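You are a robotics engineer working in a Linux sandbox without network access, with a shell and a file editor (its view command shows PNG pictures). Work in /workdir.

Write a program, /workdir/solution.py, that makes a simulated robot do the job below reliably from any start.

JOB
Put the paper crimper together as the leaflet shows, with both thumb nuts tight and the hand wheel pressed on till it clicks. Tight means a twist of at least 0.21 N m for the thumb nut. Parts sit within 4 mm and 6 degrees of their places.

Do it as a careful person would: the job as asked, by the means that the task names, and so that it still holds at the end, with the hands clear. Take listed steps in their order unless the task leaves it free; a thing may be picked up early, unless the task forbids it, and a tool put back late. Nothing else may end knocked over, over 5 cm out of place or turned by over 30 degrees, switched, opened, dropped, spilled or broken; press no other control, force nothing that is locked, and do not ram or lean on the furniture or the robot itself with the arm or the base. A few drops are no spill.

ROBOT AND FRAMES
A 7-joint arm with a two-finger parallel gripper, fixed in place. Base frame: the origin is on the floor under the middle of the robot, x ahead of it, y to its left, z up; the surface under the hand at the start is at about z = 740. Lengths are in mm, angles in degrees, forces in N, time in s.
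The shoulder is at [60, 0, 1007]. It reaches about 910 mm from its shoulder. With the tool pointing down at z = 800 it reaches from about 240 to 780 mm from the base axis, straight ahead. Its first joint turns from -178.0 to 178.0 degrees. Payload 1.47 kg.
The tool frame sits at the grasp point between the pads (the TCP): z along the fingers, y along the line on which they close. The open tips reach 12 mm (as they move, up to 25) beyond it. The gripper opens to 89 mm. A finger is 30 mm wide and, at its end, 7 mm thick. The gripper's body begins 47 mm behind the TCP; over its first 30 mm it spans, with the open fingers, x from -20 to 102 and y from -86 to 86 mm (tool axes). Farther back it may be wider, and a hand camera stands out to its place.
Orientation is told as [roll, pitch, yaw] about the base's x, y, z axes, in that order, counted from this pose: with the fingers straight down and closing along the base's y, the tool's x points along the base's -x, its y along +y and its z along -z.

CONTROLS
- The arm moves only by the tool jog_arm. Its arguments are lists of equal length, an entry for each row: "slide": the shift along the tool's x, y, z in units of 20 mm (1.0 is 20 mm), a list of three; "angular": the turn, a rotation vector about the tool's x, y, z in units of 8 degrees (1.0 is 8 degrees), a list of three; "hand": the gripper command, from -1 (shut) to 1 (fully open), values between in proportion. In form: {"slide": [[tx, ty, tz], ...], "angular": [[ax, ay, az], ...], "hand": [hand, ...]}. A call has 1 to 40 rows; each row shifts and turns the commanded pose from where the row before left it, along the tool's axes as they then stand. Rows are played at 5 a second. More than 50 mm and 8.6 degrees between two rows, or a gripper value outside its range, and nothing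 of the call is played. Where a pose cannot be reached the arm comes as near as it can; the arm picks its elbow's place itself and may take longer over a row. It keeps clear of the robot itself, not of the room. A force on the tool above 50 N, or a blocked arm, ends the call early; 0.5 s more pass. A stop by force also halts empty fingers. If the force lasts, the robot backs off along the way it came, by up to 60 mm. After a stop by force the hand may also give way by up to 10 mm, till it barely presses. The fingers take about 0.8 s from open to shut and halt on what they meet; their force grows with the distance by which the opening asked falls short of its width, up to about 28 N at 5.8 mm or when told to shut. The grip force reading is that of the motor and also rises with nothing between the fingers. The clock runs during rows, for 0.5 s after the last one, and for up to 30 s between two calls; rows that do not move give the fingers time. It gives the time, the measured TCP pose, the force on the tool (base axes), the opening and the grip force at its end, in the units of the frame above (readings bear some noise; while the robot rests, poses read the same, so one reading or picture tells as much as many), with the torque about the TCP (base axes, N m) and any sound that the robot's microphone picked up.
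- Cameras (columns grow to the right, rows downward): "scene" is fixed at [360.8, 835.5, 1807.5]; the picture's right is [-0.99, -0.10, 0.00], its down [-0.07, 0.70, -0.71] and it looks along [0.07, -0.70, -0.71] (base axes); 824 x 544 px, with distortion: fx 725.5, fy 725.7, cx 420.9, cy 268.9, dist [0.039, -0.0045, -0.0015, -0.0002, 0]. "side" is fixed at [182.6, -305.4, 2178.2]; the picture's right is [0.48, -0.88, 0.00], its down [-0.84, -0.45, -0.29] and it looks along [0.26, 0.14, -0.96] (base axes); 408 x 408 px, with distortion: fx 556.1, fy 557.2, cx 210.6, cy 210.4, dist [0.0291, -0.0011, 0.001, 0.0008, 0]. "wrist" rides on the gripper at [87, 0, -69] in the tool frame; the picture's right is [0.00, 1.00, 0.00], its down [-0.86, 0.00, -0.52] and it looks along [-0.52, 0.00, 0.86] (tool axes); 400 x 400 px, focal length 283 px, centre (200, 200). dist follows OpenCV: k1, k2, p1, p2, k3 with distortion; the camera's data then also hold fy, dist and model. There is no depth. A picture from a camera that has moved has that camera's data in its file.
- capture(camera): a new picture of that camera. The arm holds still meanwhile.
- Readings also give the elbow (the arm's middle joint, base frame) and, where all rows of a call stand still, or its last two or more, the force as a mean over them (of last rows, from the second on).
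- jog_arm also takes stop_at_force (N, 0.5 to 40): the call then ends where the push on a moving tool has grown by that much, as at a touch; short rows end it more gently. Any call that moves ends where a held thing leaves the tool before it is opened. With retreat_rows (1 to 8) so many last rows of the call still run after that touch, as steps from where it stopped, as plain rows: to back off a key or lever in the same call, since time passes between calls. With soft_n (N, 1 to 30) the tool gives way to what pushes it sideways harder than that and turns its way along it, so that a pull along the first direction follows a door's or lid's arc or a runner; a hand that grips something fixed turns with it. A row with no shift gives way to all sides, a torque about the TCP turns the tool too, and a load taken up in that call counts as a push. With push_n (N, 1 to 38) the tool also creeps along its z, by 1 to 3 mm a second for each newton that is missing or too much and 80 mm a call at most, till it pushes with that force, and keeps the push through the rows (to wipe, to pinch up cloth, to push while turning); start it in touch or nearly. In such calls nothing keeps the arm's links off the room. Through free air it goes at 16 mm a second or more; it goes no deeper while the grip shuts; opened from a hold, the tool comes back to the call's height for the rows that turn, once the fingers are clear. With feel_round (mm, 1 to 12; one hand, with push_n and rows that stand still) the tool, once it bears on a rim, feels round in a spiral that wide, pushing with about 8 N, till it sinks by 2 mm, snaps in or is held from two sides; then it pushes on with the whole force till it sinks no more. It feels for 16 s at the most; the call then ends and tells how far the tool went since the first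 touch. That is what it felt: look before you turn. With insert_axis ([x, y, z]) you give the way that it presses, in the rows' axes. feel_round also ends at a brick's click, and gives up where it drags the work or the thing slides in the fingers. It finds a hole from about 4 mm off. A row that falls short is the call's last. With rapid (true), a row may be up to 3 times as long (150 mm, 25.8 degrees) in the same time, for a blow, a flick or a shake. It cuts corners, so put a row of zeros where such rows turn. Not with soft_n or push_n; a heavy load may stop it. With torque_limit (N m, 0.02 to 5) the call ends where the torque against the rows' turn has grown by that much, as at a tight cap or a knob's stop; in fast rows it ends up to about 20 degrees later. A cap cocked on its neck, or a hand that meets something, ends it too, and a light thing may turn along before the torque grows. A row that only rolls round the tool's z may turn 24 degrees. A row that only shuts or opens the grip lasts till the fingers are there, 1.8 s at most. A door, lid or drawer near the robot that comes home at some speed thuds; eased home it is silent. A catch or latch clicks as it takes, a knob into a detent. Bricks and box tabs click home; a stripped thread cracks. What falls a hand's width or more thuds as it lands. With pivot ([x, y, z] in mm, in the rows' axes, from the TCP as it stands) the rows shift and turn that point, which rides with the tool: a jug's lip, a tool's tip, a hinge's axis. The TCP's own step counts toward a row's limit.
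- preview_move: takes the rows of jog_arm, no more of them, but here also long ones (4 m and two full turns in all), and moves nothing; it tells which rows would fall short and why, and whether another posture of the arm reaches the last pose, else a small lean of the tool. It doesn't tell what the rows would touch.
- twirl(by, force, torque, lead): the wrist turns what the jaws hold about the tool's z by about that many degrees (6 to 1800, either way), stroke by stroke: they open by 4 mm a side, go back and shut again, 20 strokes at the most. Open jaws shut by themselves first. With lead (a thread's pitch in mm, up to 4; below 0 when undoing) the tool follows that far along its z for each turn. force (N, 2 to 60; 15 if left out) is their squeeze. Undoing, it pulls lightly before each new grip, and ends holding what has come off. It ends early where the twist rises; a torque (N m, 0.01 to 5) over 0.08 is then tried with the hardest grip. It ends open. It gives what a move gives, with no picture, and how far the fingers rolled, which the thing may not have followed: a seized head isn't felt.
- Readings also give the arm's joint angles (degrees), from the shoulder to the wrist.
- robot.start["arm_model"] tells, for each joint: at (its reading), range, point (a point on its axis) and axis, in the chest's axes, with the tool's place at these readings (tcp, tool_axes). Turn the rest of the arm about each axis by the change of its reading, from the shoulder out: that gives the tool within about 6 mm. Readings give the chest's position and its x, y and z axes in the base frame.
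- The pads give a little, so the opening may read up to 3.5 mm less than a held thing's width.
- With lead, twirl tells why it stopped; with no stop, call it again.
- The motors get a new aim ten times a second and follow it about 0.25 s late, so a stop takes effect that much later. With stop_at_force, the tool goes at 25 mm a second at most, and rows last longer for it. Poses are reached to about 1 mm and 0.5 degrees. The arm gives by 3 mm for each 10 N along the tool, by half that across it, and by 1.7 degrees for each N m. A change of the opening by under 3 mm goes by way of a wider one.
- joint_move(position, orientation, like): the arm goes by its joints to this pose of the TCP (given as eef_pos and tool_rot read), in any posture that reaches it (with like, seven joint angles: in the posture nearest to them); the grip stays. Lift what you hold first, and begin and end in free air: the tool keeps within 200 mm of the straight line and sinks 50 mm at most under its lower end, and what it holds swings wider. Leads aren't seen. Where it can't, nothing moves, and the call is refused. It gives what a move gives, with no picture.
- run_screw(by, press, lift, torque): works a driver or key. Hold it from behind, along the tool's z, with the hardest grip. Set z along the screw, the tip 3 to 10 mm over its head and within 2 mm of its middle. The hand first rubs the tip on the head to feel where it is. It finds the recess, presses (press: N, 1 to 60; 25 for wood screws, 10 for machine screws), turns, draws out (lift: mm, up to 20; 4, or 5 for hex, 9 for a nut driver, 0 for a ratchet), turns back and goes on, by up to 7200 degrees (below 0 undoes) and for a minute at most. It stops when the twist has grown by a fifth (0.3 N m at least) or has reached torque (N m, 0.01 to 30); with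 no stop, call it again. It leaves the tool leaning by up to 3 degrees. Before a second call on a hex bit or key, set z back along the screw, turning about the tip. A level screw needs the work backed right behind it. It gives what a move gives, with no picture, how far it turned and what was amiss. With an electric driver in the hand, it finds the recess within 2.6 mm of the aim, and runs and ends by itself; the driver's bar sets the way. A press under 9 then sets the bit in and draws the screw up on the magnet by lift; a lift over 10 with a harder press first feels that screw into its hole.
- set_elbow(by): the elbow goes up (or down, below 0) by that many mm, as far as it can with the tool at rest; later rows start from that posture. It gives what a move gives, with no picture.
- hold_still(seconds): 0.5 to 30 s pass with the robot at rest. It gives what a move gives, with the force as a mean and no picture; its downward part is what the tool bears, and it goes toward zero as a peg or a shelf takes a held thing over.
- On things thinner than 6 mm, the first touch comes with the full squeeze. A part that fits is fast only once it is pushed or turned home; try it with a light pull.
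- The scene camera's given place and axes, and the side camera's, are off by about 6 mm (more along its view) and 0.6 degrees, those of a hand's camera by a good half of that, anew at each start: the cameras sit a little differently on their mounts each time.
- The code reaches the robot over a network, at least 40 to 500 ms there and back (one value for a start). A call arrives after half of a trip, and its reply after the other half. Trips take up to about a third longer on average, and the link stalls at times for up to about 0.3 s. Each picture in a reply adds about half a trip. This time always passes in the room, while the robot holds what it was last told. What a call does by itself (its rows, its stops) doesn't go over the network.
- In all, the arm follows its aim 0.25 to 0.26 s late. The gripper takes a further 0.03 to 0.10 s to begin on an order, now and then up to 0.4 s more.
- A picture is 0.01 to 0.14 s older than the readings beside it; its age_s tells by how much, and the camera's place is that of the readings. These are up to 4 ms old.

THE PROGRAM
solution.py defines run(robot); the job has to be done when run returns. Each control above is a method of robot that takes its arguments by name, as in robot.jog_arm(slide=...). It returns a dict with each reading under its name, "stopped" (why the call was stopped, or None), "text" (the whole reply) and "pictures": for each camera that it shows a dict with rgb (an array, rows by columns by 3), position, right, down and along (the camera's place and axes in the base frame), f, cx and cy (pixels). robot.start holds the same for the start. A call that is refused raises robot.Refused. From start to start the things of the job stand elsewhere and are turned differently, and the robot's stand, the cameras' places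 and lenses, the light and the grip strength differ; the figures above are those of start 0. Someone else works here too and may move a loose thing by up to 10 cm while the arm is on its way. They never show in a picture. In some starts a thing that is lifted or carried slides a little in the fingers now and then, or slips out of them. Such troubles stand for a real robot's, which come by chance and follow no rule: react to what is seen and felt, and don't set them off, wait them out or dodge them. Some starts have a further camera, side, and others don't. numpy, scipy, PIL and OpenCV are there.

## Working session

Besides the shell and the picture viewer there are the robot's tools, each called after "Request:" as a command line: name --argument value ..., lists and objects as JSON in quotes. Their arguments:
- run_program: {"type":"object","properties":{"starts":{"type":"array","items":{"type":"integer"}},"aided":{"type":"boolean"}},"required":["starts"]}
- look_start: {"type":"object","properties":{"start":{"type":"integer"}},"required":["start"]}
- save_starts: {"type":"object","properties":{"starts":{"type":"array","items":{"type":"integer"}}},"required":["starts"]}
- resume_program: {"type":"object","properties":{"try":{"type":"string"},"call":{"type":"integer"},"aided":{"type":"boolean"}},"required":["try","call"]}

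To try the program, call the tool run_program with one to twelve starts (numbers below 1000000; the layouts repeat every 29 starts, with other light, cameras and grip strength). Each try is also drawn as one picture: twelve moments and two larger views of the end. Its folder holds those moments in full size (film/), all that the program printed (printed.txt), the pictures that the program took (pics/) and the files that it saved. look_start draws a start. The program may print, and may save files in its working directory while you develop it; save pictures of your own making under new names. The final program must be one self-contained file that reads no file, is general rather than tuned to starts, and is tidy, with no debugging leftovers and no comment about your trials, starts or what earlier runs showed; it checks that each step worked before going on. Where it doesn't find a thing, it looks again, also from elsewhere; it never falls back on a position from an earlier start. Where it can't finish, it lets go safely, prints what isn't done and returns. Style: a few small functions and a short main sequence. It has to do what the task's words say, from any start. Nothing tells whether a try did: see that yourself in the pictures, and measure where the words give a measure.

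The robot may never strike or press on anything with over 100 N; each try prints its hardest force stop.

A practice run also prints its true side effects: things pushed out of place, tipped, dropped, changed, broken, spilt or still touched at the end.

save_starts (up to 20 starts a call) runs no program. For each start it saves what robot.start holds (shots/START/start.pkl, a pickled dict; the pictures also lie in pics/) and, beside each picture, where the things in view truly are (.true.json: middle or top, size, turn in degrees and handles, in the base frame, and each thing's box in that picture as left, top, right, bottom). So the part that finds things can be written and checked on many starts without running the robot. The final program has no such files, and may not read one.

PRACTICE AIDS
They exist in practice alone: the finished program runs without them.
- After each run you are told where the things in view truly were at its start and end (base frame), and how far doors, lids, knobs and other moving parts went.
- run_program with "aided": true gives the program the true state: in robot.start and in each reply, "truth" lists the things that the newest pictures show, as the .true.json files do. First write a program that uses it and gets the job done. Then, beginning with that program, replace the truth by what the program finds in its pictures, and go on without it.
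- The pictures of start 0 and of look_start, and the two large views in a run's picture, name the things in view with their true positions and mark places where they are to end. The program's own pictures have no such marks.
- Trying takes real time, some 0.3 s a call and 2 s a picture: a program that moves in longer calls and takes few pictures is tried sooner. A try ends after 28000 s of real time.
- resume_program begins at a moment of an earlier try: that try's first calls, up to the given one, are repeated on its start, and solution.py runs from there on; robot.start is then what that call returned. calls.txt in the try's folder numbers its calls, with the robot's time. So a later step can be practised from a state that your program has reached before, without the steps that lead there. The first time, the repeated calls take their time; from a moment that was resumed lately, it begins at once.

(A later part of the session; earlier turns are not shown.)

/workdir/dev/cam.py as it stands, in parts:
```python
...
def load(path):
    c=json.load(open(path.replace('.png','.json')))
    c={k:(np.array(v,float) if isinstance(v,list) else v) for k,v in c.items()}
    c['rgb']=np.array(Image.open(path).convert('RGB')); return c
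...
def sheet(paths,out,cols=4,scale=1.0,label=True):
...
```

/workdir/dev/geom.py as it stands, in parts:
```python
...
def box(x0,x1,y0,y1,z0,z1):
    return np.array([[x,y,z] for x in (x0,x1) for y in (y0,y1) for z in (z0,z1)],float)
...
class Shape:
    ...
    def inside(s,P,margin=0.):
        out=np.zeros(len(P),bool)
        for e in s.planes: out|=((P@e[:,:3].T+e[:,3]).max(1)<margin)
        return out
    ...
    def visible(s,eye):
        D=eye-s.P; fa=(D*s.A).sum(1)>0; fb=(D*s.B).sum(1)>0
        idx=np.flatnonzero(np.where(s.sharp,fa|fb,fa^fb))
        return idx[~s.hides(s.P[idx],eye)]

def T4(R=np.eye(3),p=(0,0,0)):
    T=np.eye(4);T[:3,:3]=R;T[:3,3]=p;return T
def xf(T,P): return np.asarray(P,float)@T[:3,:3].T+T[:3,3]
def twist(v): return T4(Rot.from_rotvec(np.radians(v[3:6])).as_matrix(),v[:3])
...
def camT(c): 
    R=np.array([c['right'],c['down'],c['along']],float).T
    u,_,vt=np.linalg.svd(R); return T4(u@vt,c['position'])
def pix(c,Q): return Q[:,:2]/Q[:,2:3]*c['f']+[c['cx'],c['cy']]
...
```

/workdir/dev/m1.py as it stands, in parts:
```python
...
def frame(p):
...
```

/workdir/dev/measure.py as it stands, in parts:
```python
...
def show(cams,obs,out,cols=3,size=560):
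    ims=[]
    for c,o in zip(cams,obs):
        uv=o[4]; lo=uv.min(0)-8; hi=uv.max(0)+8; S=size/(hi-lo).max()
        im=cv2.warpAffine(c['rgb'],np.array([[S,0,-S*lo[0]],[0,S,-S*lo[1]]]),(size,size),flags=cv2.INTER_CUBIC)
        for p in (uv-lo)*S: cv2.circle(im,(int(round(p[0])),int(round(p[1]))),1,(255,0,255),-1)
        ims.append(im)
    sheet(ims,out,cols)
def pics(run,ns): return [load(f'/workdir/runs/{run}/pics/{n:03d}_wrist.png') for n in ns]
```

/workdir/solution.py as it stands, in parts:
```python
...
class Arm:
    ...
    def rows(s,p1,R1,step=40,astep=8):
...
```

View /workdir/v/a.png

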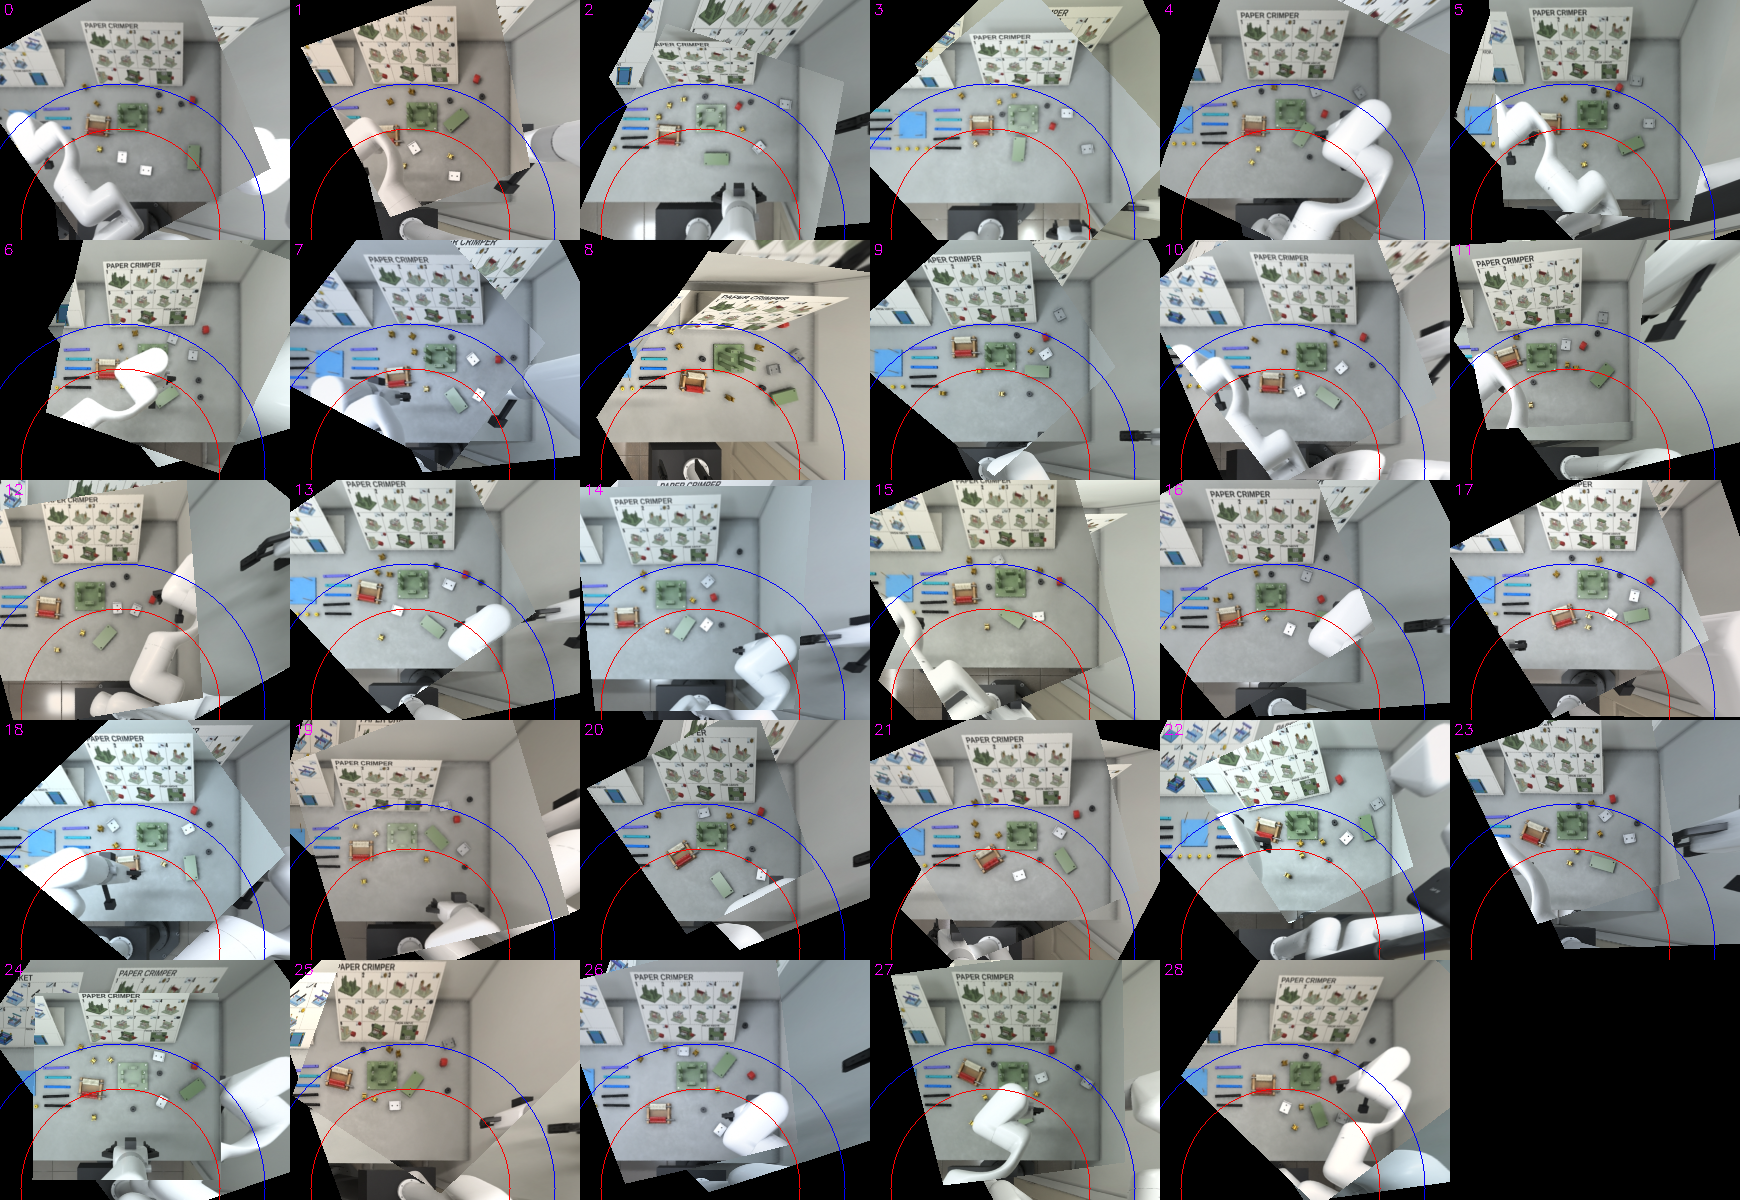

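```bash
cd /workdir/dev
cat > m3.py <<'E'
from measure import *
he=np.array([0.5,-0.32,-6.93,-0.3,-0.44,0.63])
cams=pics('005_start0',[46,48,50,53,55,58,60]); ws=[70.9,58,44.2,30.9,17.8,0,88.7]
tool=T4(Rot.from_euler('xyz',[0.1,0.1,179.9],degrees=True).as_matrix()@np.diag([-1.,1,-1]),[500.8,-49.4,1000.9])
mount=np.linalg.inv(tool)@camT(cams[2]); print(mount)
def tip(w): return np.sqrt(55**2-(w/2-8.985)**2)-30.04
def fingers(w):
    def f(p):
        S=[]; z=tip(w)+p['dz']
        for s in (1,-1):
            y=w/2+p['dy']
            S.append(box(-p['a'],p['a'],s*y,s*(y+p['t0']),z-p['l0'],z-p['e']))
            S.append(box(-p['b'],p['b'],s*(y+p['t0']),s*(y+p['t1']),z-45,z))
            S.append(box(-p['b'],p['b'],s*(y+p['t1']),s*(y+p['t2']),z-45,z-p['l2']))
        return S,[]
    return f
par=dict(dz=0,dy=0,a=15,b=16,t0=2,t1=7,t2=12,l0=38,e=1.5,l2=20)
ims=[]
for k in (6,2,4):
    c=cams[k]; sh=Shape(*fingers(ws[k])(par),spacing=1.); M=np.linalg.inv(mount@twist(he)); M=M@twist([0,0,-0.9,0,0,0])
    idx=sh.visible(np.linalg.inv(M)[:3,3]); uv=pix(c,xf(M,sh.P[idx]))
    u0={6:0,2:70,4:100}[k]; S=4
    im=cv2.warpAffine((255*(c['rgb']/255.)**.5).astype(np.uint8),np.array([[S,0,-S*u0],[0,S,-S*220.]]),(130*S,180*S),flags=cv2.INTER_CUBIC)
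    for p in (uv-[u0,220])*S: cv2.circle(im,(int(round(p[0])),int(round(p[1]))),1,(255,0,255),-1)
    ims.append(im)
sheet(ims,'../v/a.png',3)
E
python3 m3.py
```

```text
[[  0.    -0.86  -0.52  87.72]
 [  1.     0.     0.    -0.13]
 [  0.    -0.52   0.86 -68.65]
 [  0.     0.     0.     1.  ]]
```

View /workdir/v/a.png

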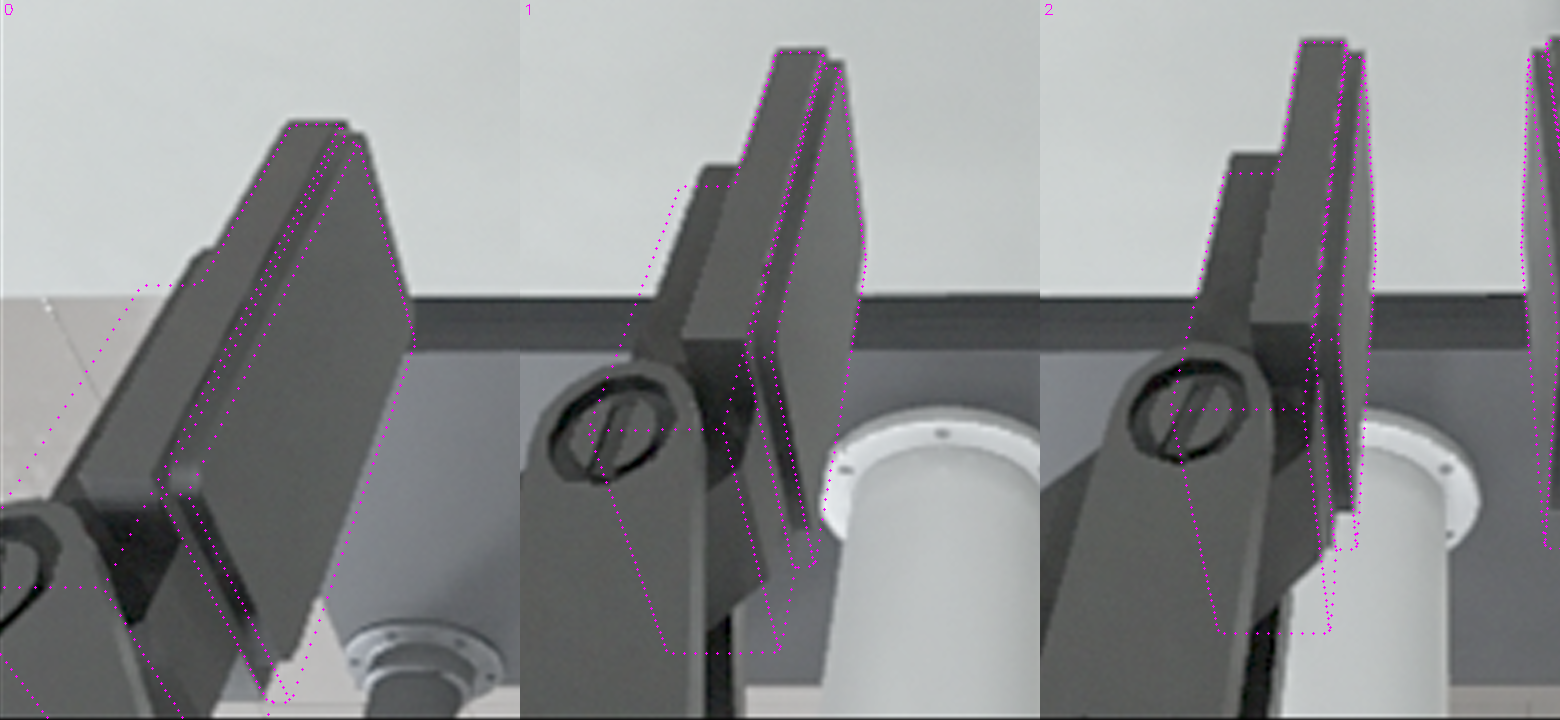

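```bash
cd /workdir/dev; cat > m4.py <<'E'
from measure import *
import re
for i in range(0,29,3):
    d=pickle.load(open(f'/workdir/shots/{i}/start.pkl','rb')); c=d['pictures']['wrist']
    tool=T4(Rot.from_euler('xyz',d['tool_rot'],degrees=True).as_matrix()@np.diag([-1.,1,-1]),d['eef_pos'])
    m=np.linalg.inv(tool)@camT(c); print(i,m[:3,3],np.round(m[:3,2]*100,2),np.round(m[:3,0]*100,2),c['f'],c['cx'],c['cy'],'dist' in c)
L=[l for l in open('/workdir/runs/005_start0/printed.txt') if l.startswith('move')][4:]
fs=sorted(glob.glob('/workdir/runs/005_start0/pics/*_wrist.png'))[8:]
for l,f in zip(L[2::3],fs):
    a=re.findall(r'\[([^\]]*)\]',l); p=np.array(a[0].split(),float)+np.array(a[1].split(),float)
    C=camT(load(f)); Rm=np.array([[0,-.8556,-.5175],[1,0,0],[0,-.5175,.8556]]); R=C[:3,:3]@Rm.T
    print(f[-13:-10],p,R[:,0],'tool',R.T@(C[:3,3]-p),'base resid',C[:3,3]-p-R@[86.8,0,-69])
E
python3 m4.py
```

```text
0 [ 85.8   0.  -69.1] [-51.75   0.01  85.57] [  0.12 100.     0.06] 283.2 200.0 200.0 False
3 [ 87.4  -0.4 -69.2] [-51.67   0.09  85.61] [ -0.04 100.    -0.12] 283.2 200.0 200.0 False
6 [ 86.68  -0.7  -68.95] [-51.75  -0.09  85.57] [ -0.07 100.     0.06] 283.2 200.0 200.0 False
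9 [ 86.5   0.9 -69. ] [-51.79  -0.12  85.54] [ -0.01 100.     0.14] 283.2 200.0 200.0 False
12 [ 86.2  -0.5 -69.1] [-51.76  -0.05  85.56] [ -0.04 100.     0.03] 283.2 200.0 200.0 False
15 [ 86.3   0.6 -68.8] [-51.69  -0.04  85.6 ] [ -0.07 100.     0.  ] 283.2 200.0 200.0 False
18 [ 87.18   0.4  -68.75] [-51.73   0.01  85.58] [  0.09 100.     0.04] 283.2 200.0 200.0 False
21 [ 87.4   0.3 -68.9] [-51.79   0.03  85.54] [  0.02 100.    -0.02] 283.2 200.0 200.0 False
24 [ 86.1   -0.65 -69.  ] [-51.71  -0.24  85.59] [ -0.06 100.     0.24] 283.2 200.0 200.0 False
27 [ 87.3   0.4 -68.6] [-51.72   0.11  85.59] [  0.08 100.    -0.08] 283.2 200.0 200.0 False
065 [579.1 -58.4 877.4] [0.85 0.   0.52] tool [ 86.71  -0.4  -68.18] base resid [ 0.35  0.4  -0.73]
070 [642.2 -57.9 907.7] [1.   0.01 0.01] tool [ 88.14  -0.68 -69.14] base resid [1.35 0.69 0.16]
075 [634.4 -77.  909.7] [ 0.71 -0.71 -0.  ] tool [ 87.58  -0.79 -69.13] base resid [1.12 0.01 0.14]
080 [619.  -84.2 908.8] [ 0.   -1.    0.01] tool [ 86.69  -0.23 -68.67] base resid [ 0.23  0.09 -0.32]
084 [577.9 -97.2 910.2] [-0.69 -0.7  -0.17] tool [ 86.07  -0.05 -68.29] base resid [ 0.62  0.56 -0.57]
089 [ 617.9 -156.3  920.3] [-0.   -0.94 -0.34] tool [ 86.49  -0.34 -67.93] base resid [ 0.34  0.64 -0.89]
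094 [635.8 -40.1 908.9] [0.7  0.71 0.01] tool [ 87.33   0.41 -68.84] base resid [ 0.68  0.1  -0.14]
099 [617.6 -31.1 908.9] [0. 1. 0.] tool [ 86.81   0.53 -69.08] base resid [0.53 0.02 0.08]
103 [615.7  40.3 918.3] [-0.01  0.94 -0.34] tool [ 86.65   1.01 -69.  ] base resid [ 1.01 -0.12  0.05]
108 [579.  -18.8 912.3] [-0.7   0.7  -0.17] tool [ 86.64   0.62 -68.34] base resid [ 0.62  0.26 -0.62]
113 [576.2 103.2 828.7] [-0.  1. -0.] tool [ 86.85   0.17 -68.25] base resid [ 0.17  0.07 -0.74]
118 [538.8 105.4 805.5] [0.86 0.   0.51] tool [ 87.49  -0.1  -68.42] base resid [ 0.9   0.1  -0.13]
123 [575.4 110.6 828.3] [ 0.5  -0.86  0.  ] tool [ 87.36   0.01 -68.03] base resid [ 0.29 -0.5  -0.96]
128 [421.6 113.3 758.2] [ 0.83 -0.21  0.52] tool [ 87.1   -0.26 -68.14] base resid [ 0.75  0.08 -0.57]
132 [438.5 105.2 798.6] [ 0.97 -0.24 -0.  ] tool [ 87.33  -0.11 -68.89] base resid [ 0.55 -0.02 -0.1 ]
137 [450.9  86.7 802.6] [ 0.24  0.97 -0.  ] tool [ 86.82   0.86 -68.71] base resid [ 0.84 -0.18 -0.29]
142 [458.6 101.7 815. ] [ 0.85  0.49 -0.17] tool [ 87.15   0.66 -69.4 ] base resid [ 0.71 -0.36  0.34]
147 [382.9  -6.7 758.2] [ 0.85 -0.07  0.52] tool [ 87.83   0.52 -68.98] base resid [ 0.85 -0.59  0.54]
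151 [415.7 -18.1 801. ] [0.08 1.   0.  ] tool [ 86.66   1.4  -68.86] base resid [ 1.38 -0.25 -0.13]
156 [427.7  -8.2 817.6] [ 0.98 -0.08 -0.18] tool [ 87.54   0.4  -69.2 ] base resid [ 0.74 -0.46  0.07]
161 [ 379.9 -362.5  795.5] [ 0.85 -0.    0.52] tool [ 86.9   -0.08 -68.49] base resid [ 0.35  0.08 -0.37]
165 [ 480.9 -364.3  829.7] [ 0.86  0.01 -0.5 ] tool [ 87.73   0.22 -69.12] base resid [ 0.88 -0.22 -0.36]
170 [ 470.9 -373.3  938.8] [ 0.71 -0.52 -0.48] tool [ 88.21  -0.13 -69.15] base resid [ 1.15 -0.68 -0.54]
175 [ 691.8 -290.7  779.7] [ 0.   -0.86  0.52] tool [ 86.85  -1.09 -68.78] base resid [ 1.09 -0.16 -0.15]
179 [ 690.9 -330.9  938.7] [ 0.   -0.99  0.11] tool [ 86.57  -0.75 -68.47] base resid [ 0.75  0.16 -0.54]
184 [ 669.4 -342.8  845. ] [-0.85 -0.5  -0.17] tool [ 86.37  -0.05 -67.83] base resid [ 0.55  0.26 -1.07]
```

```bash
mkdir -p /workdir/src; cd /workdir
cat > src/10_geometry.py <<'E'
"""Puts the paper crimper together, step by step as its leaflet shows.

Things are found by fitting their outlines to pictures of the hand camera.
A pose is a 4 x 4 matrix in the base frame; lengths are in mm, angles in degrees.
"""
from dataclasses import dataclass, field
from itertools import product

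import cv2
import numpy as np
from scipy.spatial import ConvexHull
from scipy.spatial.transform import Rotation

inv, norm = np.linalg.inv, np.linalg.norm


class Unfinished(Exception):
    """The job cannot be carried on."""


# ---------------------------------------------------------------- poses

def pose(position=(0, 0, 0), rotation=np.eye(3)):
    T = np.eye(4)
    T[:3, :3], T[:3, 3] = rotation, position
    return T


def shift(x=0, y=0, z=0):
    return pose((x, y, z))


def turn(x=0, y=0, z=0):
    return pose(rotation=Rotation.from_rotvec([x, y, z], degrees=True).as_matrix())


def twist(v):
    return shift(*v[:3]) @ turn(*v[3:])


def untwist(T):
    return np.r_[T[:3, 3], Rotation.from_matrix(T[:3, :3]).as_rotvec(degrees=True)]


def apply(T, points):
    return np.asarray(points, float) @ T[:3, :3].T + T[:3, 3]


def heading(T):
    return np.degrees(np.arctan2(T[1, 0], T[0, 0]))


# ---------------------------------------------------------------- shapes

def box(x0, x1, y0, y1, z0, z1):
    return np.array(list(product((x0, x1), (y0, y1), (z0, z1))), float)


def prism(outline, start, end, axis):
    return np.array([np.insert(np.array(p, float), axis, t) for t in (start, end) for p in outline])


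def polygon(radius, corners, centre=(0, 0)):
    a = (np.arange(corners) + .5) * 2 * np.pi / corners
    return centre + radius * np.c_[np.cos(a), np.sin(a)]


def edge_samples(solid, spacing):
    """Rows of point, tangent and the two face normals along the edges of a convex solid."""
    hull = ConvexHull(solid)
    for face, side in product(range(len(hull.simplices)), range(3)):
        other = hull.neighbors[face, side]
        a, b = hull.equations[face, :3], hull.equations[other, :3]
        if other > face and a @ b < .9999:
            p, q = solid[np.delete(hull.simplices[face], side)]
            count = max(1, round(norm(q - p) / spacing))
            for t in (np.arange(count) + .5) / count:
                yield p + t * (q - p), (q - p) / norm(q - p), a, b


def ring_samples(centre, radius, normal):
    """The same rows round the mouth of a hole in a face."""
    normal = np.array(normal, float)
    for c, s in polygon(1, 16):
        out = c * np.roll(normal, 1) + s * np.roll(normal, 2)
        yield centre + radius * out, np.cross(normal, out), normal, normal


class Shape:
    """A union of convex solids; with a spacing, it also knows the edges that pictures show."""

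    def __init__(self, solids, spacing=None, holes=()):
        self.solids = solids
        self.corners = np.vstack(solids)
        self.low, self.high = self.corners.min(0), self.corners.max(0)
        self.middle = (self.low + self.high) / 2
        self.faces = [np.unique(ConvexHull(s).equations.round(5), axis=0) for s in solids]
        if spacing:
            self.add_edges(spacing, holes)
            grid = np.array(list(product(*np.linspace(self.low, self.high, 9)[1:-1].T)))
            self.core = grid[self.distance(grid) < 0]

    def add_edges(self, spacing, holes):
        edges = np.array([row for s in self.solids for row in edge_samples(s, spacing)])
        point, tangent, a, b = edges.transpose(1, 0, 2)
        solid = sum((self.distance(point + .1 * (c * a + s * np.cross(tangent, a))) < 0) * 1
                    for c, s in polygon(1, 16))
        sharp = (a * b).sum(1) < .8
        real = np.where(sharp, (solid != 8) & (solid < 15), solid < 10)
        rings = np.array([row for hole in holes for row in ring_samples(*hole)]).reshape(-1, 4, 3)
        self.edges = np.vstack([edges[real], rings])
        self.sharp = np.r_[sharp[real], np.ones(len(rings), bool)]

    def distance(self, points):
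        """A lower bound of each point's distance from the shape, below 0 inside."""
        return np.min([(points @ f[:, :3].T + f[:, 3]).max(1) for f in self.faces], axis=0)

    def hides(self, points, eye, margin=-.05):
        """Which of the points the shape, grown by the margin, hides from the eye."""
        hidden = np.zeros(len(points), bool)
        for f in self.faces:
            rate = (eye - points) @ f[:, :3].T + 1e-9
            cross = (margin - points @ f[:, :3].T - f[:, 3]) / rate
            hidden |= np.where(rate > 0, cross, 1).min(1) > np.where(rate < 0, cross, 0).max(1) + 3e-4
        return hidden

    def seen_from(self, eye):
        """Points and tangents of the edges that the eye sees, and which of them are outline."""
        point, tangent, a, b = self.edges.transpose(1, 0, 2)
        front_a, front_b = (((eye - point) * n).sum(1) > 0 for n in (a, b))
        seen = np.flatnonzero(np.where(self.sharp, front_a | front_b, front_a ^ front_b))
        seen = seen[~self.hides(point[seen], eye)]
        return point[seen], tangent[seen], (front_a ^ front_b)[seen]


@dataclass(eq=False)
class Thing:
    shape: Shape
    pose: np.ndarray
    kind: object = None
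    score: float = 0

    @property
    def middle(self):
        return apply(self.pose, self.shape.middle)


E
cat > src/20_models.py <<'E'
# ---------------------------------------------------------------- the kit
# A part's origin is under its middle, and the fingers close along its y.
# The frame's origin is on the table; the paper runs along its x, the rollers lie along its y.

SIDES = (1, -1)
UP = (0, 0, 1)
STUDS = [(-21, 50), (21, -50)]


def frame_shape():
    solids, screws = [box(-69.7, 69.7, -74.6, 74.6, 0, 10.2)], []
    for s, t in product(SIDES, SIDES):
        post = [(t * 10.2, 10.2), (t * 29.8, 10.2), (t * 29.8, 86.9), (t * 12, 86.9), (t * 10.2, 84.5)]
        solids += [prism(post, s * 44.3, s * 55.8, 1), prism(polygon(2.8, 12, (s * 43, t * 13)), 44, 52.6, 2)]
        screws.append(((t * 59, s * 65, 12.2), 3.7, UP))
    for s, stud in zip(SIDES, STUDS):
        solids += [box(-10.2, 10.2, s * 44.3, s * 55.8, 10.2, 18), box(s * 35.3, s * 50.7, -20.6, 20.6, 10.2, 44),
                   prism(polygon(3, 12, stud), 86.9, 107, 2)]
    return Shape(solids, 3, screws)


def block_shape():
    solids = [box(-4.4, 4.4, -9.1, 9.1, 0, 18.5)]
    for s in SIDES:
        solids.append(prism([(s * 4.4, 0), (s * 9.4, 0), (s * 9.4, 28), (s * 6.5, 28), (s * 4.4, 24.7)], -9.1, 9.1, 1))
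        solids += [box(s * 9.4, s * 13.95, t * 6.8, t * 9.1, 0, 28) for t in SIDES]
    return Shape(solids, 1.3)


def roller_shape(long_end):
    body, shaft = polygon(13.9, 24, (0, 14)), polygon(4, 16, (0, 14))
    return Shape([prism(body, -39, 39, 0), prism(shaft, -long_end, 61.5, 0)], 2)


def guide_shape():
    lips = [box(-22, 22, s * 24.3, s * 27.8, 0, 16) for s in SIDES]
    return Shape([box(-22, 22, -24.3, 24.3, 0, 8.1)] + lips, 2, [((0, s * 13, 8.1), 3.4, UP) for s in SIDES])


def bridge_shape():
    tabs = [box(s * 45, s * 55, -8.8, 8.8, 0, 12) for s in SIDES]
    return Shape([box(-60, 60, -29.1, 29.1, 12, 20)] + tabs, 2.5, [((y, -x, 20), 3.35, UP) for x, y in STUDS])


def nut_shape():
    return Shape([prism(polygon(13.8, 24), 0, 15, 2)], 2, [((0, 0, 15), 3.4, UP), ((0, 0, 0), 3.4, (0, 0, -1))])


def wheel_shape():
    """Its hole is in the face toward -x."""
    return Shape([prism(polygon(19.3, 8, (0, 18)), -12.7, 12.7, 0)], 1.5)


@dataclass(eq=False)
class Kind:
    name: str
    shape: Shape
    colour: str
    count: int
    symmetry: int           # it looks the same when turned by this much about its z
    width: float            # between the pads
    tip: float              # height of the finger tips over its underside, when held
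    raised: float = 0       # height of its underside over the table, as it is laid out
    rests: list = field(default_factory=list)   # other ways in which it can lie


BLOCK = Kind("bearing block", block_shape(), "brass", 4, 180, 18, 14)
DRIVE = Kind("drive roller", roller_shape(82), "red", 1, 360, 27, 6, raised=7)
ROLLER = Kind("top roller", roller_shape(61.5), "cream", 1, 180, 27, 6, raised=7)
GUIDE = Kind("paper guide", guide_shape(), "grey", 2, 180, 56, 2.5)
BRIDGE = Kind("bridge plate", bridge_shape(), "green", 1, 180, 58, 8)
NUT = Kind("thumb nut", nut_shape(), "black", 2, 15, 27.5, 2.5)
WHEEL = Kind("hand wheel", wheel_shape(), "red", 1, 180, 36, 7)
KINDS = [DRIVE, ROLLER, BRIDGE, WHEEL, BLOCK, NUT, GUIDE]

FRAME = frame_shape()
LEAFLET = Shape([prism([(0, 0), (149, 266), (200, 0)], -210, 210, 1)], 8)
ROLLER_REST = Shape([box(-62, 62, -52, 52, 0, 24)])


# ---------------------------------------------------------------- the hand

FULLY_OPEN = 88.9
FINGERS_DOWN = turn(y=180)
CAMERA_MOUNT = pose((86.8, 0, -69), Rotation.from_euler("xz", [-31.15, 90], degrees=True).as_matrix())


def tip_reach(opening):
    """How far the finger tips stand beyond the TCP; they swing on links 55 mm long."""
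    return np.sqrt(55 ** 2 - (opening / 2 - 9) ** 2) - 30


def finger_tips(opening):
    y, z = opening / 2, tip_reach(opening)
    return ([box(-15, 15, s * y, s * (y + 2), z - 33, z - 1) for s in SIDES]
            + [box(-16, 16, s * (y + 2), s * (y + 7), z - 34, z) for s in SIDES])


def finger_links(opening):
    y, z = opening / 2, tip_reach(opening)
    return [part for s in SIDES for part in (box(-8, 8, s * (y + 7), s * (y + 12), z - 40, z - 14),
                                             box(-17, 17, s * (y + 3), s * (y + 20), z - 56, z - 37),
                                             box(-17, 17, s * (y + 3), s * (y + 40), z - 72, z - 50))]


def hand_body(opening):
    y = max(opening / 2 + 42, 60)
    return [box(-20, 20, -y, y, -77, -47), box(-38, 38, -55, 55, -150, -77), box(-68, -38, -30, 30, -135, -77),
            box(68, 104, -18, 18, -88, -47), box(38, 80, -9, 9, -135, -80), box(-45, 45, -45, 45, -290, -150)]


E
cat > src/30_vision.py <<'E'
# ---------------------------------------------------------------- pictures

def colour_masks(rgb):
    """Which pixels have each of the kit's colours, with the table taken as grey."""
    image = cv2.GaussianBlur(rgb.astype(np.float32) + 1, (0, 0), .7)
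    light = image.mean(2)
    tint = np.median((image / light[..., None])[(light > 60) & (light < 235)], axis=0)
    r, g, b = (image / tint).transpose(2, 0, 1)
    spread = 1 - np.minimum(np.minimum(r, g), b) / np.maximum(np.maximum(r, g), b)
    around = cv2.blur(cv2.morphologyEx(light, cv2.MORPH_CLOSE, np.ones((85, 85))), (31, 31))
    black = (light < .58 * np.minimum(around, np.median(light) * 1.1)) & (spread < .35)
    return {"green": (g > 1.05 * r) & (g > 1.08 * b) & (r > .9 * b),
            "brass": (b < .68 * r) & (g - b > .58 * (r - b)) & (g < 1.02 * r),
            "red": (g < .68 * r) & (np.abs(g - b) < .13 * r),
            "cream": (b < .96 * r) & (b > .65 * r) & (g > .93 * r) & (g < 1.03 * r),
            "grey": (spread < .18) & (b > .95 * r),
            "black": black}


class View:
    """A picture of the hand camera, with the tool's pose and what may hide things in it."""

    def __init__(self, picture, tool, mount, opening, screens=()):
        self.tool, self.mount, self.opening = tool, mount, opening
        self.focal, self.centre = picture["f"], np.array([picture["cx"], picture["cy"]])
        self.screens = [Thing(Shape(finger_tips(opening) + finger_links(opening)), tool), *screens]
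        self.rgb = np.asarray(picture["rgb"])
        self.size = np.array(self.rgb.shape[1::-1])
        r, g, b = (self.rgb.astype(np.float32) * 180 / max(np.median(self.rgb), 60)).transpose(2, 0, 1)
        self.image = cv2.GaussianBlur(np.dstack([(r + g + b) / 3, r - g, b - (r + g) / 2]), (0, 0), .5)
        self.colours = colour_masks(self.rgb)

    @property
    def camera(self):
        return self.tool @ self.mount

    def pixels(self, points):
        seen = apply(inv(self.camera), points)
        return seen[:, :2] / np.maximum(seen[:, 2:], 1) * self.focal + self.centre

    def on_level(self, pixels, z):
        rays = np.c_[(np.atleast_2d(pixels) - self.centre) / self.focal, np.ones(np.size(pixels) // 2)]
        rays = rays @ self.camera[:3, :3].T
        return self.camera[:3, 3] + rays * (z - self.camera[2, 3]) / np.minimum(rays[:, 2:], -1e-3)

    def shows(self, points, screened=True):
        """Which of the points lie in the picture, with nothing known before them."""
        uv = self.pixels(points)
        shown = (uv > 2).all(1) & (uv < self.size - 3).all(1)
        for screen in self.screens if screened else ():
            back = inv(screen.pose)
            shown &= ~screen.shape.hides(apply(back, points), apply(back, self.camera[:3, 3]), .4)
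        return shown

    def edges(self, shape, T, screened=True):
        """Points, pixels, normals in the picture and weights of the edges that a shape would show."""
        point, tangent, outline = shape.seen_from(apply(inv(T), self.camera[:3, 3]))
        point, ahead = apply(T, point), apply(T, point + .1 * tangent)
        uv = self.pixels(point)
        along = self.pixels(ahead) - uv
        length = norm(along, axis=1)
        keep = self.shows(point, screened) & (length > .01)
        normal = along[keep, ::-1] * (-1, 1) / length[keep, None]
        weight = length[keep] / length.max() * np.where(outline[keep], 1, .5)
        return point[keep], uv[keep], normal, weight

    def nearest_edge(self, uv, normal, reach):
        """How far along each normal the picture has an edge, and how clear that is (0 to 1)."""
        steps = np.arange(-reach - 1, reach + 1.01, .5)
        profile = 0
        for aside in (-1, 0, 1):
            at = (uv + aside * normal[:, ::-1] * (-1, 1))[:, None] + steps[:, None] * normal[:, None]
            profile += cv2.remap(self.image, at.astype(np.float32), None, cv2.INTER_CUBIC,
                                 borderMode=cv2.BORDER_REPLICATE) / 3
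        slope = norm(profile[:, 2:] - profile[:, :-2], axis=2)
        before, here, after, steps = slope[:, :-2], slope[:, 1:-1], slope[:, 2:], steps[2:-2]
        merit = (here >= before) * (here > after) * (here > 2) * np.sqrt(here) * np.exp(-1.4 * (steps / reach) ** 2)
        best = np.arange(len(uv)), merit.argmax(1)
        fine = .25 * (before - after)[best] / np.minimum((before - 2 * here + after)[best], -1e-6)
        found = merit[best] > 0
        return found * (steps[best[1]] + fine), found * np.minimum(here[best] / 10, 1)

    def silhouette(self, thing, grow=0):
        mask = np.zeros(self.rgb.shape[:2], np.uint8)
        for solid in thing.shape.solids:
            uv = self.pixels(apply(thing.pose, solid)).clip(-5000, 5000)
            cv2.fillConvexPoly(mask, cv2.convexHull(uv.round().astype(np.int32)), 1)
        return cv2.dilate(mask, np.ones((2 * grow + 1,) * 2)) > 0

    def share(self, colour, points):
        """The share of the points in sight that have the colour."""
        u, v = self.pixels(points[self.shows(points)]).round().astype(int).T
        return self.colours[colour][v, u].mean() if len(u) else 0


# ---------------------------------------------------------------- fitting shapes to pictures

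ON_TABLE = np.array([20, 20, 1e-3, 1e-3, 1e-3, 30])     # how far a pose may be off, along and about its axes


def edge_misses(view, shape, T, reach):
    """A shape's edge points, by how many pixels the picture's edges miss them, the weights of the
    misses, and how each changes as its point moves."""
    point, uv, normal, weight = view.edges(shape, T)
    if not len(point):
        return point, weight, weight, point
    miss, clarity = view.nearest_edge(uv, normal, reach)
    seen = apply(inv(view.camera), point)
    rate = np.c_[normal, -(normal * seen[:, :2]).sum(1) / seen[:, 2]] * view.focal / seen[:, 2:]
    return point, miss, weight * clarity, rate @ view.camera[:3, :3].T


def sensitivity(point, rate, axes):
    """How the misses change as the points shift along and turn about the given axes."""
    rate = rate @ axes[:3, :3]
    return np.c_[rate, np.radians(np.cross(apply(inv(axes), point), rate))]


def robust_step(rows, miss, weight, reach, moved, spread):
    """The step that best removes the misses, where strays count little and a prior holds it back."""
    step, prior = np.zeros(len(spread)), 1 / spread ** 2
    for _ in range(6):
        w = weight / (1 + ((miss - rows @ step) / (.25 * reach)) ** 2)
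        step = np.linalg.solve(rows.T @ (rows * w[:, None]) + np.diag(prior), rows.T @ (w * miss) - prior * moved)
    return step


def fit(views, shape, T, spread=ON_TABLE, axes=None, reaches=(4, 3, 2, 1.5, 1.5)):
    """Moves the pose T till the shape's edges lie on those of the views."""
    axes = pose(apply(T, shape.middle)) if axes is None else axes
    moved = np.zeros(6)
    for reach in reaches:
        now = axes @ twist(moved) @ inv(axes) @ T
        point, miss, weight, rate = map(np.concatenate, zip(*(edge_misses(v, shape, now, reach) for v in views)))
        moved += robust_step(sensitivity(point, rate, axes @ twist(moved)), miss, weight, reach, moved, spread)
    return axes @ twist(moved) @ inv(axes) @ T


def support(view, shape, T):
    """The share of a shape's edges in sight that the picture bears out."""
    _, uv, normal, weight = view.edges(shape, T)
    if len(uv) < 20:
        return 0
    miss, clarity = view.nearest_edge(uv, normal, 2)
    return np.average(clarity * np.exp(-(miss / .9) ** 2), weights=weight)


def likeness(view, kind, T):
    """How well a part at this pose explains the picture, from 0 to 1."""
    return support(view, kind.shape, T) * min(1, view.share(kind.colour, apply(T, kind.shape.core)) / .7)


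def calibrate(views, frame):
    """Fits the camera's mount and the frame's pose together, to the frame and the fingers as seen."""
    mount, moved = views[0].mount, np.zeros(12)
    spread = np.array([5, 5, 8, .6, .6, .6, 30, 30, 5, .01, .01, 10])
    fingers = [Shape(finger_tips(view.opening), 1) for view in views]
    for reach in (10, 8, 6, 4, 3, 2, 2, 1.5, 1.5):
        here, found = frame @ twist(moved[6:]), []
        for view, tips in zip(views, fingers):
            view.mount = mount @ twist(moved[:6])
            point, miss, weight, rate = edge_misses(view, FRAME, here, reach)
            found.append((np.c_[-sensitivity(point, rate, view.camera), sensitivity(point, rate, here)], miss, weight))
            screens, view.screens = view.screens, [Thing(Shape(finger_links(view.opening)), view.tool)]
            point, miss, weight, rate = edge_misses(view, tips, view.tool, reach)
            found.append((np.c_[-sensitivity(point, rate, view.camera), np.zeros((len(miss), 6))], miss, .3 * weight))
            view.screens = screens
        moved += robust_step(*map(np.concatenate, zip(*found)), reach, moved, spread)
    return mount @ twist(moved[:6]), frame @ twist(moved[6:])


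# ---------------------------------------------------------------- searching pictures

def edge_maps(view):
    """For eight directions, how clear an edge of that direction lies at or beside each pixel."""
    dx, dy = (cv2.Sobel(view.image, cv2.CV_32F, *order) / 8 for order in ((1, 0), (0, 1)))
    xx, yy, xy = (dx * dx).sum(2), (dy * dy).sum(2), (dx * dy).sum(2)
    slope, angle = np.sqrt(xx + yy), np.arctan2(2 * xy, xx - yy) / 2
    clarity = slope ** 2 / (slope ** 2 + 25)
    return [cv2.blur(clarity * np.cos(angle - k * np.pi / 8) ** 10, (2, 2)) for k in range(8)]


def search(view, maps, shape, poses, radius, colour=None, keep=3):
    """Slides the shape's edges at each of the poses over the picture; gives the best placings."""
    layers = np.stack([*maps, view.colours[colour] if colour else maps[0] * 0]).astype(np.float32)
    layers = np.pad(layers, ((0, 0), (radius, radius), (radius, radius)))
    windows = np.lib.stride_tricks.sliding_window_view(layers, (2 * radius + 1,) * 2, axis=(1, 2))
    found = []
    for T in poses:
        _, uv, normal, weight = view.edges(shape, T, screened=False)
        core = apply(T, shape.core[::3])
        core = view.pixels(core[view.shows(core, screened=False)]).round().astype(int)
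        if len(uv) < 20:
            continue
        some = slice(None, None, 1 + len(uv) // 200)
        u, v = uv[some].round().astype(int).T
        direction = (np.arctan2(normal[some, 1], normal[some, 0]) * 8 / np.pi).round().astype(int) % 8
        merit = np.tensordot(weight[some] / weight[some].sum(), windows[direction, v, u], 1)
        merit += .4 * windows[8, core[:, 1], core[:, 0]].sum(0) / max(len(core), 1)
        middle = apply(T, shape.middle)
        offset = np.array(np.unravel_index(merit.argmax(), merit.shape))[::-1] - radius
        moved = view.on_level(view.pixels([middle]) + offset, middle[2])[0]
        found.append((merit.max(), pose(moved - middle) @ T))
    return [T for _, T in sorted(found, key=lambda item: -item[0])[:keep]]


def lying_at(kind, xy, table, yaw, rest=None):
    """The pose of a part with its middle over xy: as it is laid out, or resting in another way."""
    T = turn(z=yaw) @ (np.eye(4) if rest is None else rest)
    lowest = apply(T, kind.shape.corners)[:, 2].min() - (kind.raised if rest is None else 0)
    return pose([*(xy - apply(T, kind.shape.middle)[:2]), table - lowest]) @ T


def best_part(view, maps, kind, xy, table, radius, fallen=False):
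    """The part of this kind that best explains the picture within radius (mm) of xy."""
    pixels = int(radius * view.focal / norm(view.camera[:3, 3] - [*xy, table])) + 1
    options = []
    for rest in [None] + (kind.rests if fallen else []):
        yaws = np.arange(0, kind.symmetry if rest is None else 360, 6 if kind.shape.high[0] > 40 else 10)
        poses = [lying_at(kind, xy, table, yaw, rest) for yaw in yaws]
        options += [fit([view], kind.shape, T, reaches=(3, 2, 1.5, 1.5))
                    for T in search(view, maps, kind.shape, poses, pixels, kind.colour)]
    parts = [Thing(kind.shape, T, kind, likeness(view, kind, T)) for T in options]
    return max(parts, key=lambda part: part.score, default=None)


def find_parts(view, kinds, table, free, fallen=False):
    """All likely parts of these kinds among the free pixels of a view."""
    maps, found = edge_maps(view), []
    scale = view.focal / (view.camera[2, 3] - table)
    for kind in kinds:
        size = np.sort((kind.shape.high - kind.shape.low)[:2])[0] * scale
        cue = view.colours[kind.colour].astype(np.float32) if kind.colour != "grey" else 2 * np.max(maps, axis=0)
        left = free.copy()
        for _ in range(kind.count + 5):
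            dense = cv2.GaussianBlur(cue * left, (0, 0), .45 * size)
            v, u = np.unravel_index((dense * left).argmax(), dense.shape)
            if dense[v, u] < .15:
                break
            xy = view.on_level((u, v), table + kind.raised + kind.shape.middle[2])[0, :2]
            part = best_part(view, maps, kind, xy, table, 6 + .6 * kind.shape.high[0], fallen)
            left &= cv2.circle(np.ones(left.shape, np.uint8), (int(u), int(v)), int(.6 * size), 0, -1) > 0
            if part and part.score > .3:
                part.score *= view.shows(apply(part.pose, kind.shape.core)).mean()
                left &= ~view.silhouette(part, 3)
                found.append(part)
                if part.score > .5:
                    free = free & ~view.silhouette(part, 3)
    return found


def find_frame(view, table):
    """The frame stands where a picture from above is greenest in the size of its plate."""
    maps, size = edge_maps(view), int(140 * view.focal / (view.camera[2, 3] - table))
    dense = cv2.blur(view.colours["green"].astype(np.float32), (size, size), borderType=cv2.BORDER_CONSTANT)
    v, u = np.unravel_index(dense.argmax(), dense.shape)
    middle = pose(view.on_level((u, v), table)[0])
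    poses = search(view, maps, FRAME, [middle @ turn(z=yaw) for yaw in range(-45, 46, 3)], size // 2, "green")
    frames = [fit([view], FRAME, T) for T in poses]
    return max(frames, key=lambda T: support(view, FRAME, T), default=None)


def find_leaflet(views, frame):
    """The leaflet stands behind the frame and faces the robot."""
    poses = [shift(170, y) @ pose(frame[:3, 3]) @ turn(z=yaw) for y in (-60, 0, 60) for yaw in range(-24, 25, 2)]
    options = [fit(views, LEAFLET, T) for view in views for T in search(view, edge_maps(view), LEAFLET, poses, 45)]
    return max(options, key=lambda T: sum(support(view, LEAFLET, T) for view in views))


E
cat > dev/build.py <<'E'
import glob,sys
s=''.join(open(f).read() for f in sorted(glob.glob('/workdir/src/*.py'))).rstrip('\n')+'\n'
open('/workdir/dev/sol.py','w').write(s)
for extra in sys.argv[1:]: s+='\n\n'+open(f'/workdir/dev/{extra}.py').read()
open('/workdir/solution.py','w').write(s)
E
python3 dev/build.py; cd dev; cat > t1.py <<'E'
import time; t=time.time()
from sol import *
print('import',time.time()-t)
import cam; np.set_printoptions(suppress=True,precision=2,linewidth=200)
print(CAMERA_MOUNT)
def mk(c,w=88.9,mount=CAMERA_MOUNT,d=(0,0,0)):
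    u,_,vt=np.linalg.svd(np.array([c['right'],c['down'],c['along']]).T)
    return View(c,pose(c['position']-d,u@vt)@inv(CAMERA_MOUNT),mount,w)
if __name__=='__main__':
    cs=[cam.load(f'/workdir/runs/005_start0/pics/{n:03d}_wrist.png') for n in [65,70,75,80,84,89,94,99,103,108]]
    for sel in ([0,1,2,3,4,5,6,7,8,9],[0,1,3,7],[1,4,9],[0,3,7]):
        vs=[mk(cs[i],d=(.75,0,-.3)) for i in sel]; t=time.time()
        F=find_frame(vs[0],740); print(untwist(F),support(vs[0],FRAME,F),time.time()-t)
        m,F=calibrate(vs,F); print(untwist(inv(CAMERA_MOUNT)@m),untwist(F),[round(support(v,FRAME,F),2) for v in vs],time.time()-t)
E
python3 t1.py
```

```text
import 0.7415621280670166
[[  0.    -0.86  -0.52  86.8 ]
 [  1.     0.     0.     0.  ]
 [  0.    -0.52   0.86 -69.  ]
 [  0.     0.     0.     1.  ]]Traceback (most recent call last):
  File "/workdir/dev/t1.py", line 13, in <module>
    F=find_frame(vs[0],740); print(untwist(F),support(vs[0],FRAME,F),time.time()-t)
  File "/workdir/dev/sol.py", line 512, in find_frame
    maps, size = edge_maps(view), int(140 * view.focal / (view.camera[2, 3] - table))
                 ~~~~~~~~~^^^^^^
  File "/workdir/dev/sol.py", line 434, in edge_maps
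    dx, dy = (cv2.Sobel(view.image, cv2.CV_32F, *order) / 8 for order in ((1, 0), (0, 1)))
    ^^^^^^
  File "/workdir/dev/sol.py", line 434, in <genexpr>
    dx, dy = (cv2.Sobel(view.image, cv2.CV_32F, *order) / 8 for order in ((1, 0), (0, 1)))
              ~~~~~~~~~^^^^^^^^^^^^^^^^^^^^^^^^^^^^^^^^
cv2.error: OpenCV(4.12.0) /io/opencv/modules/imgproc/src/filter.simd.hpp:3096: error: (-213:The function/feature is not implemented) Unsupported combination of buffer format (=22), and destination format (=21) in function 'getLinearColumnFilter'
```

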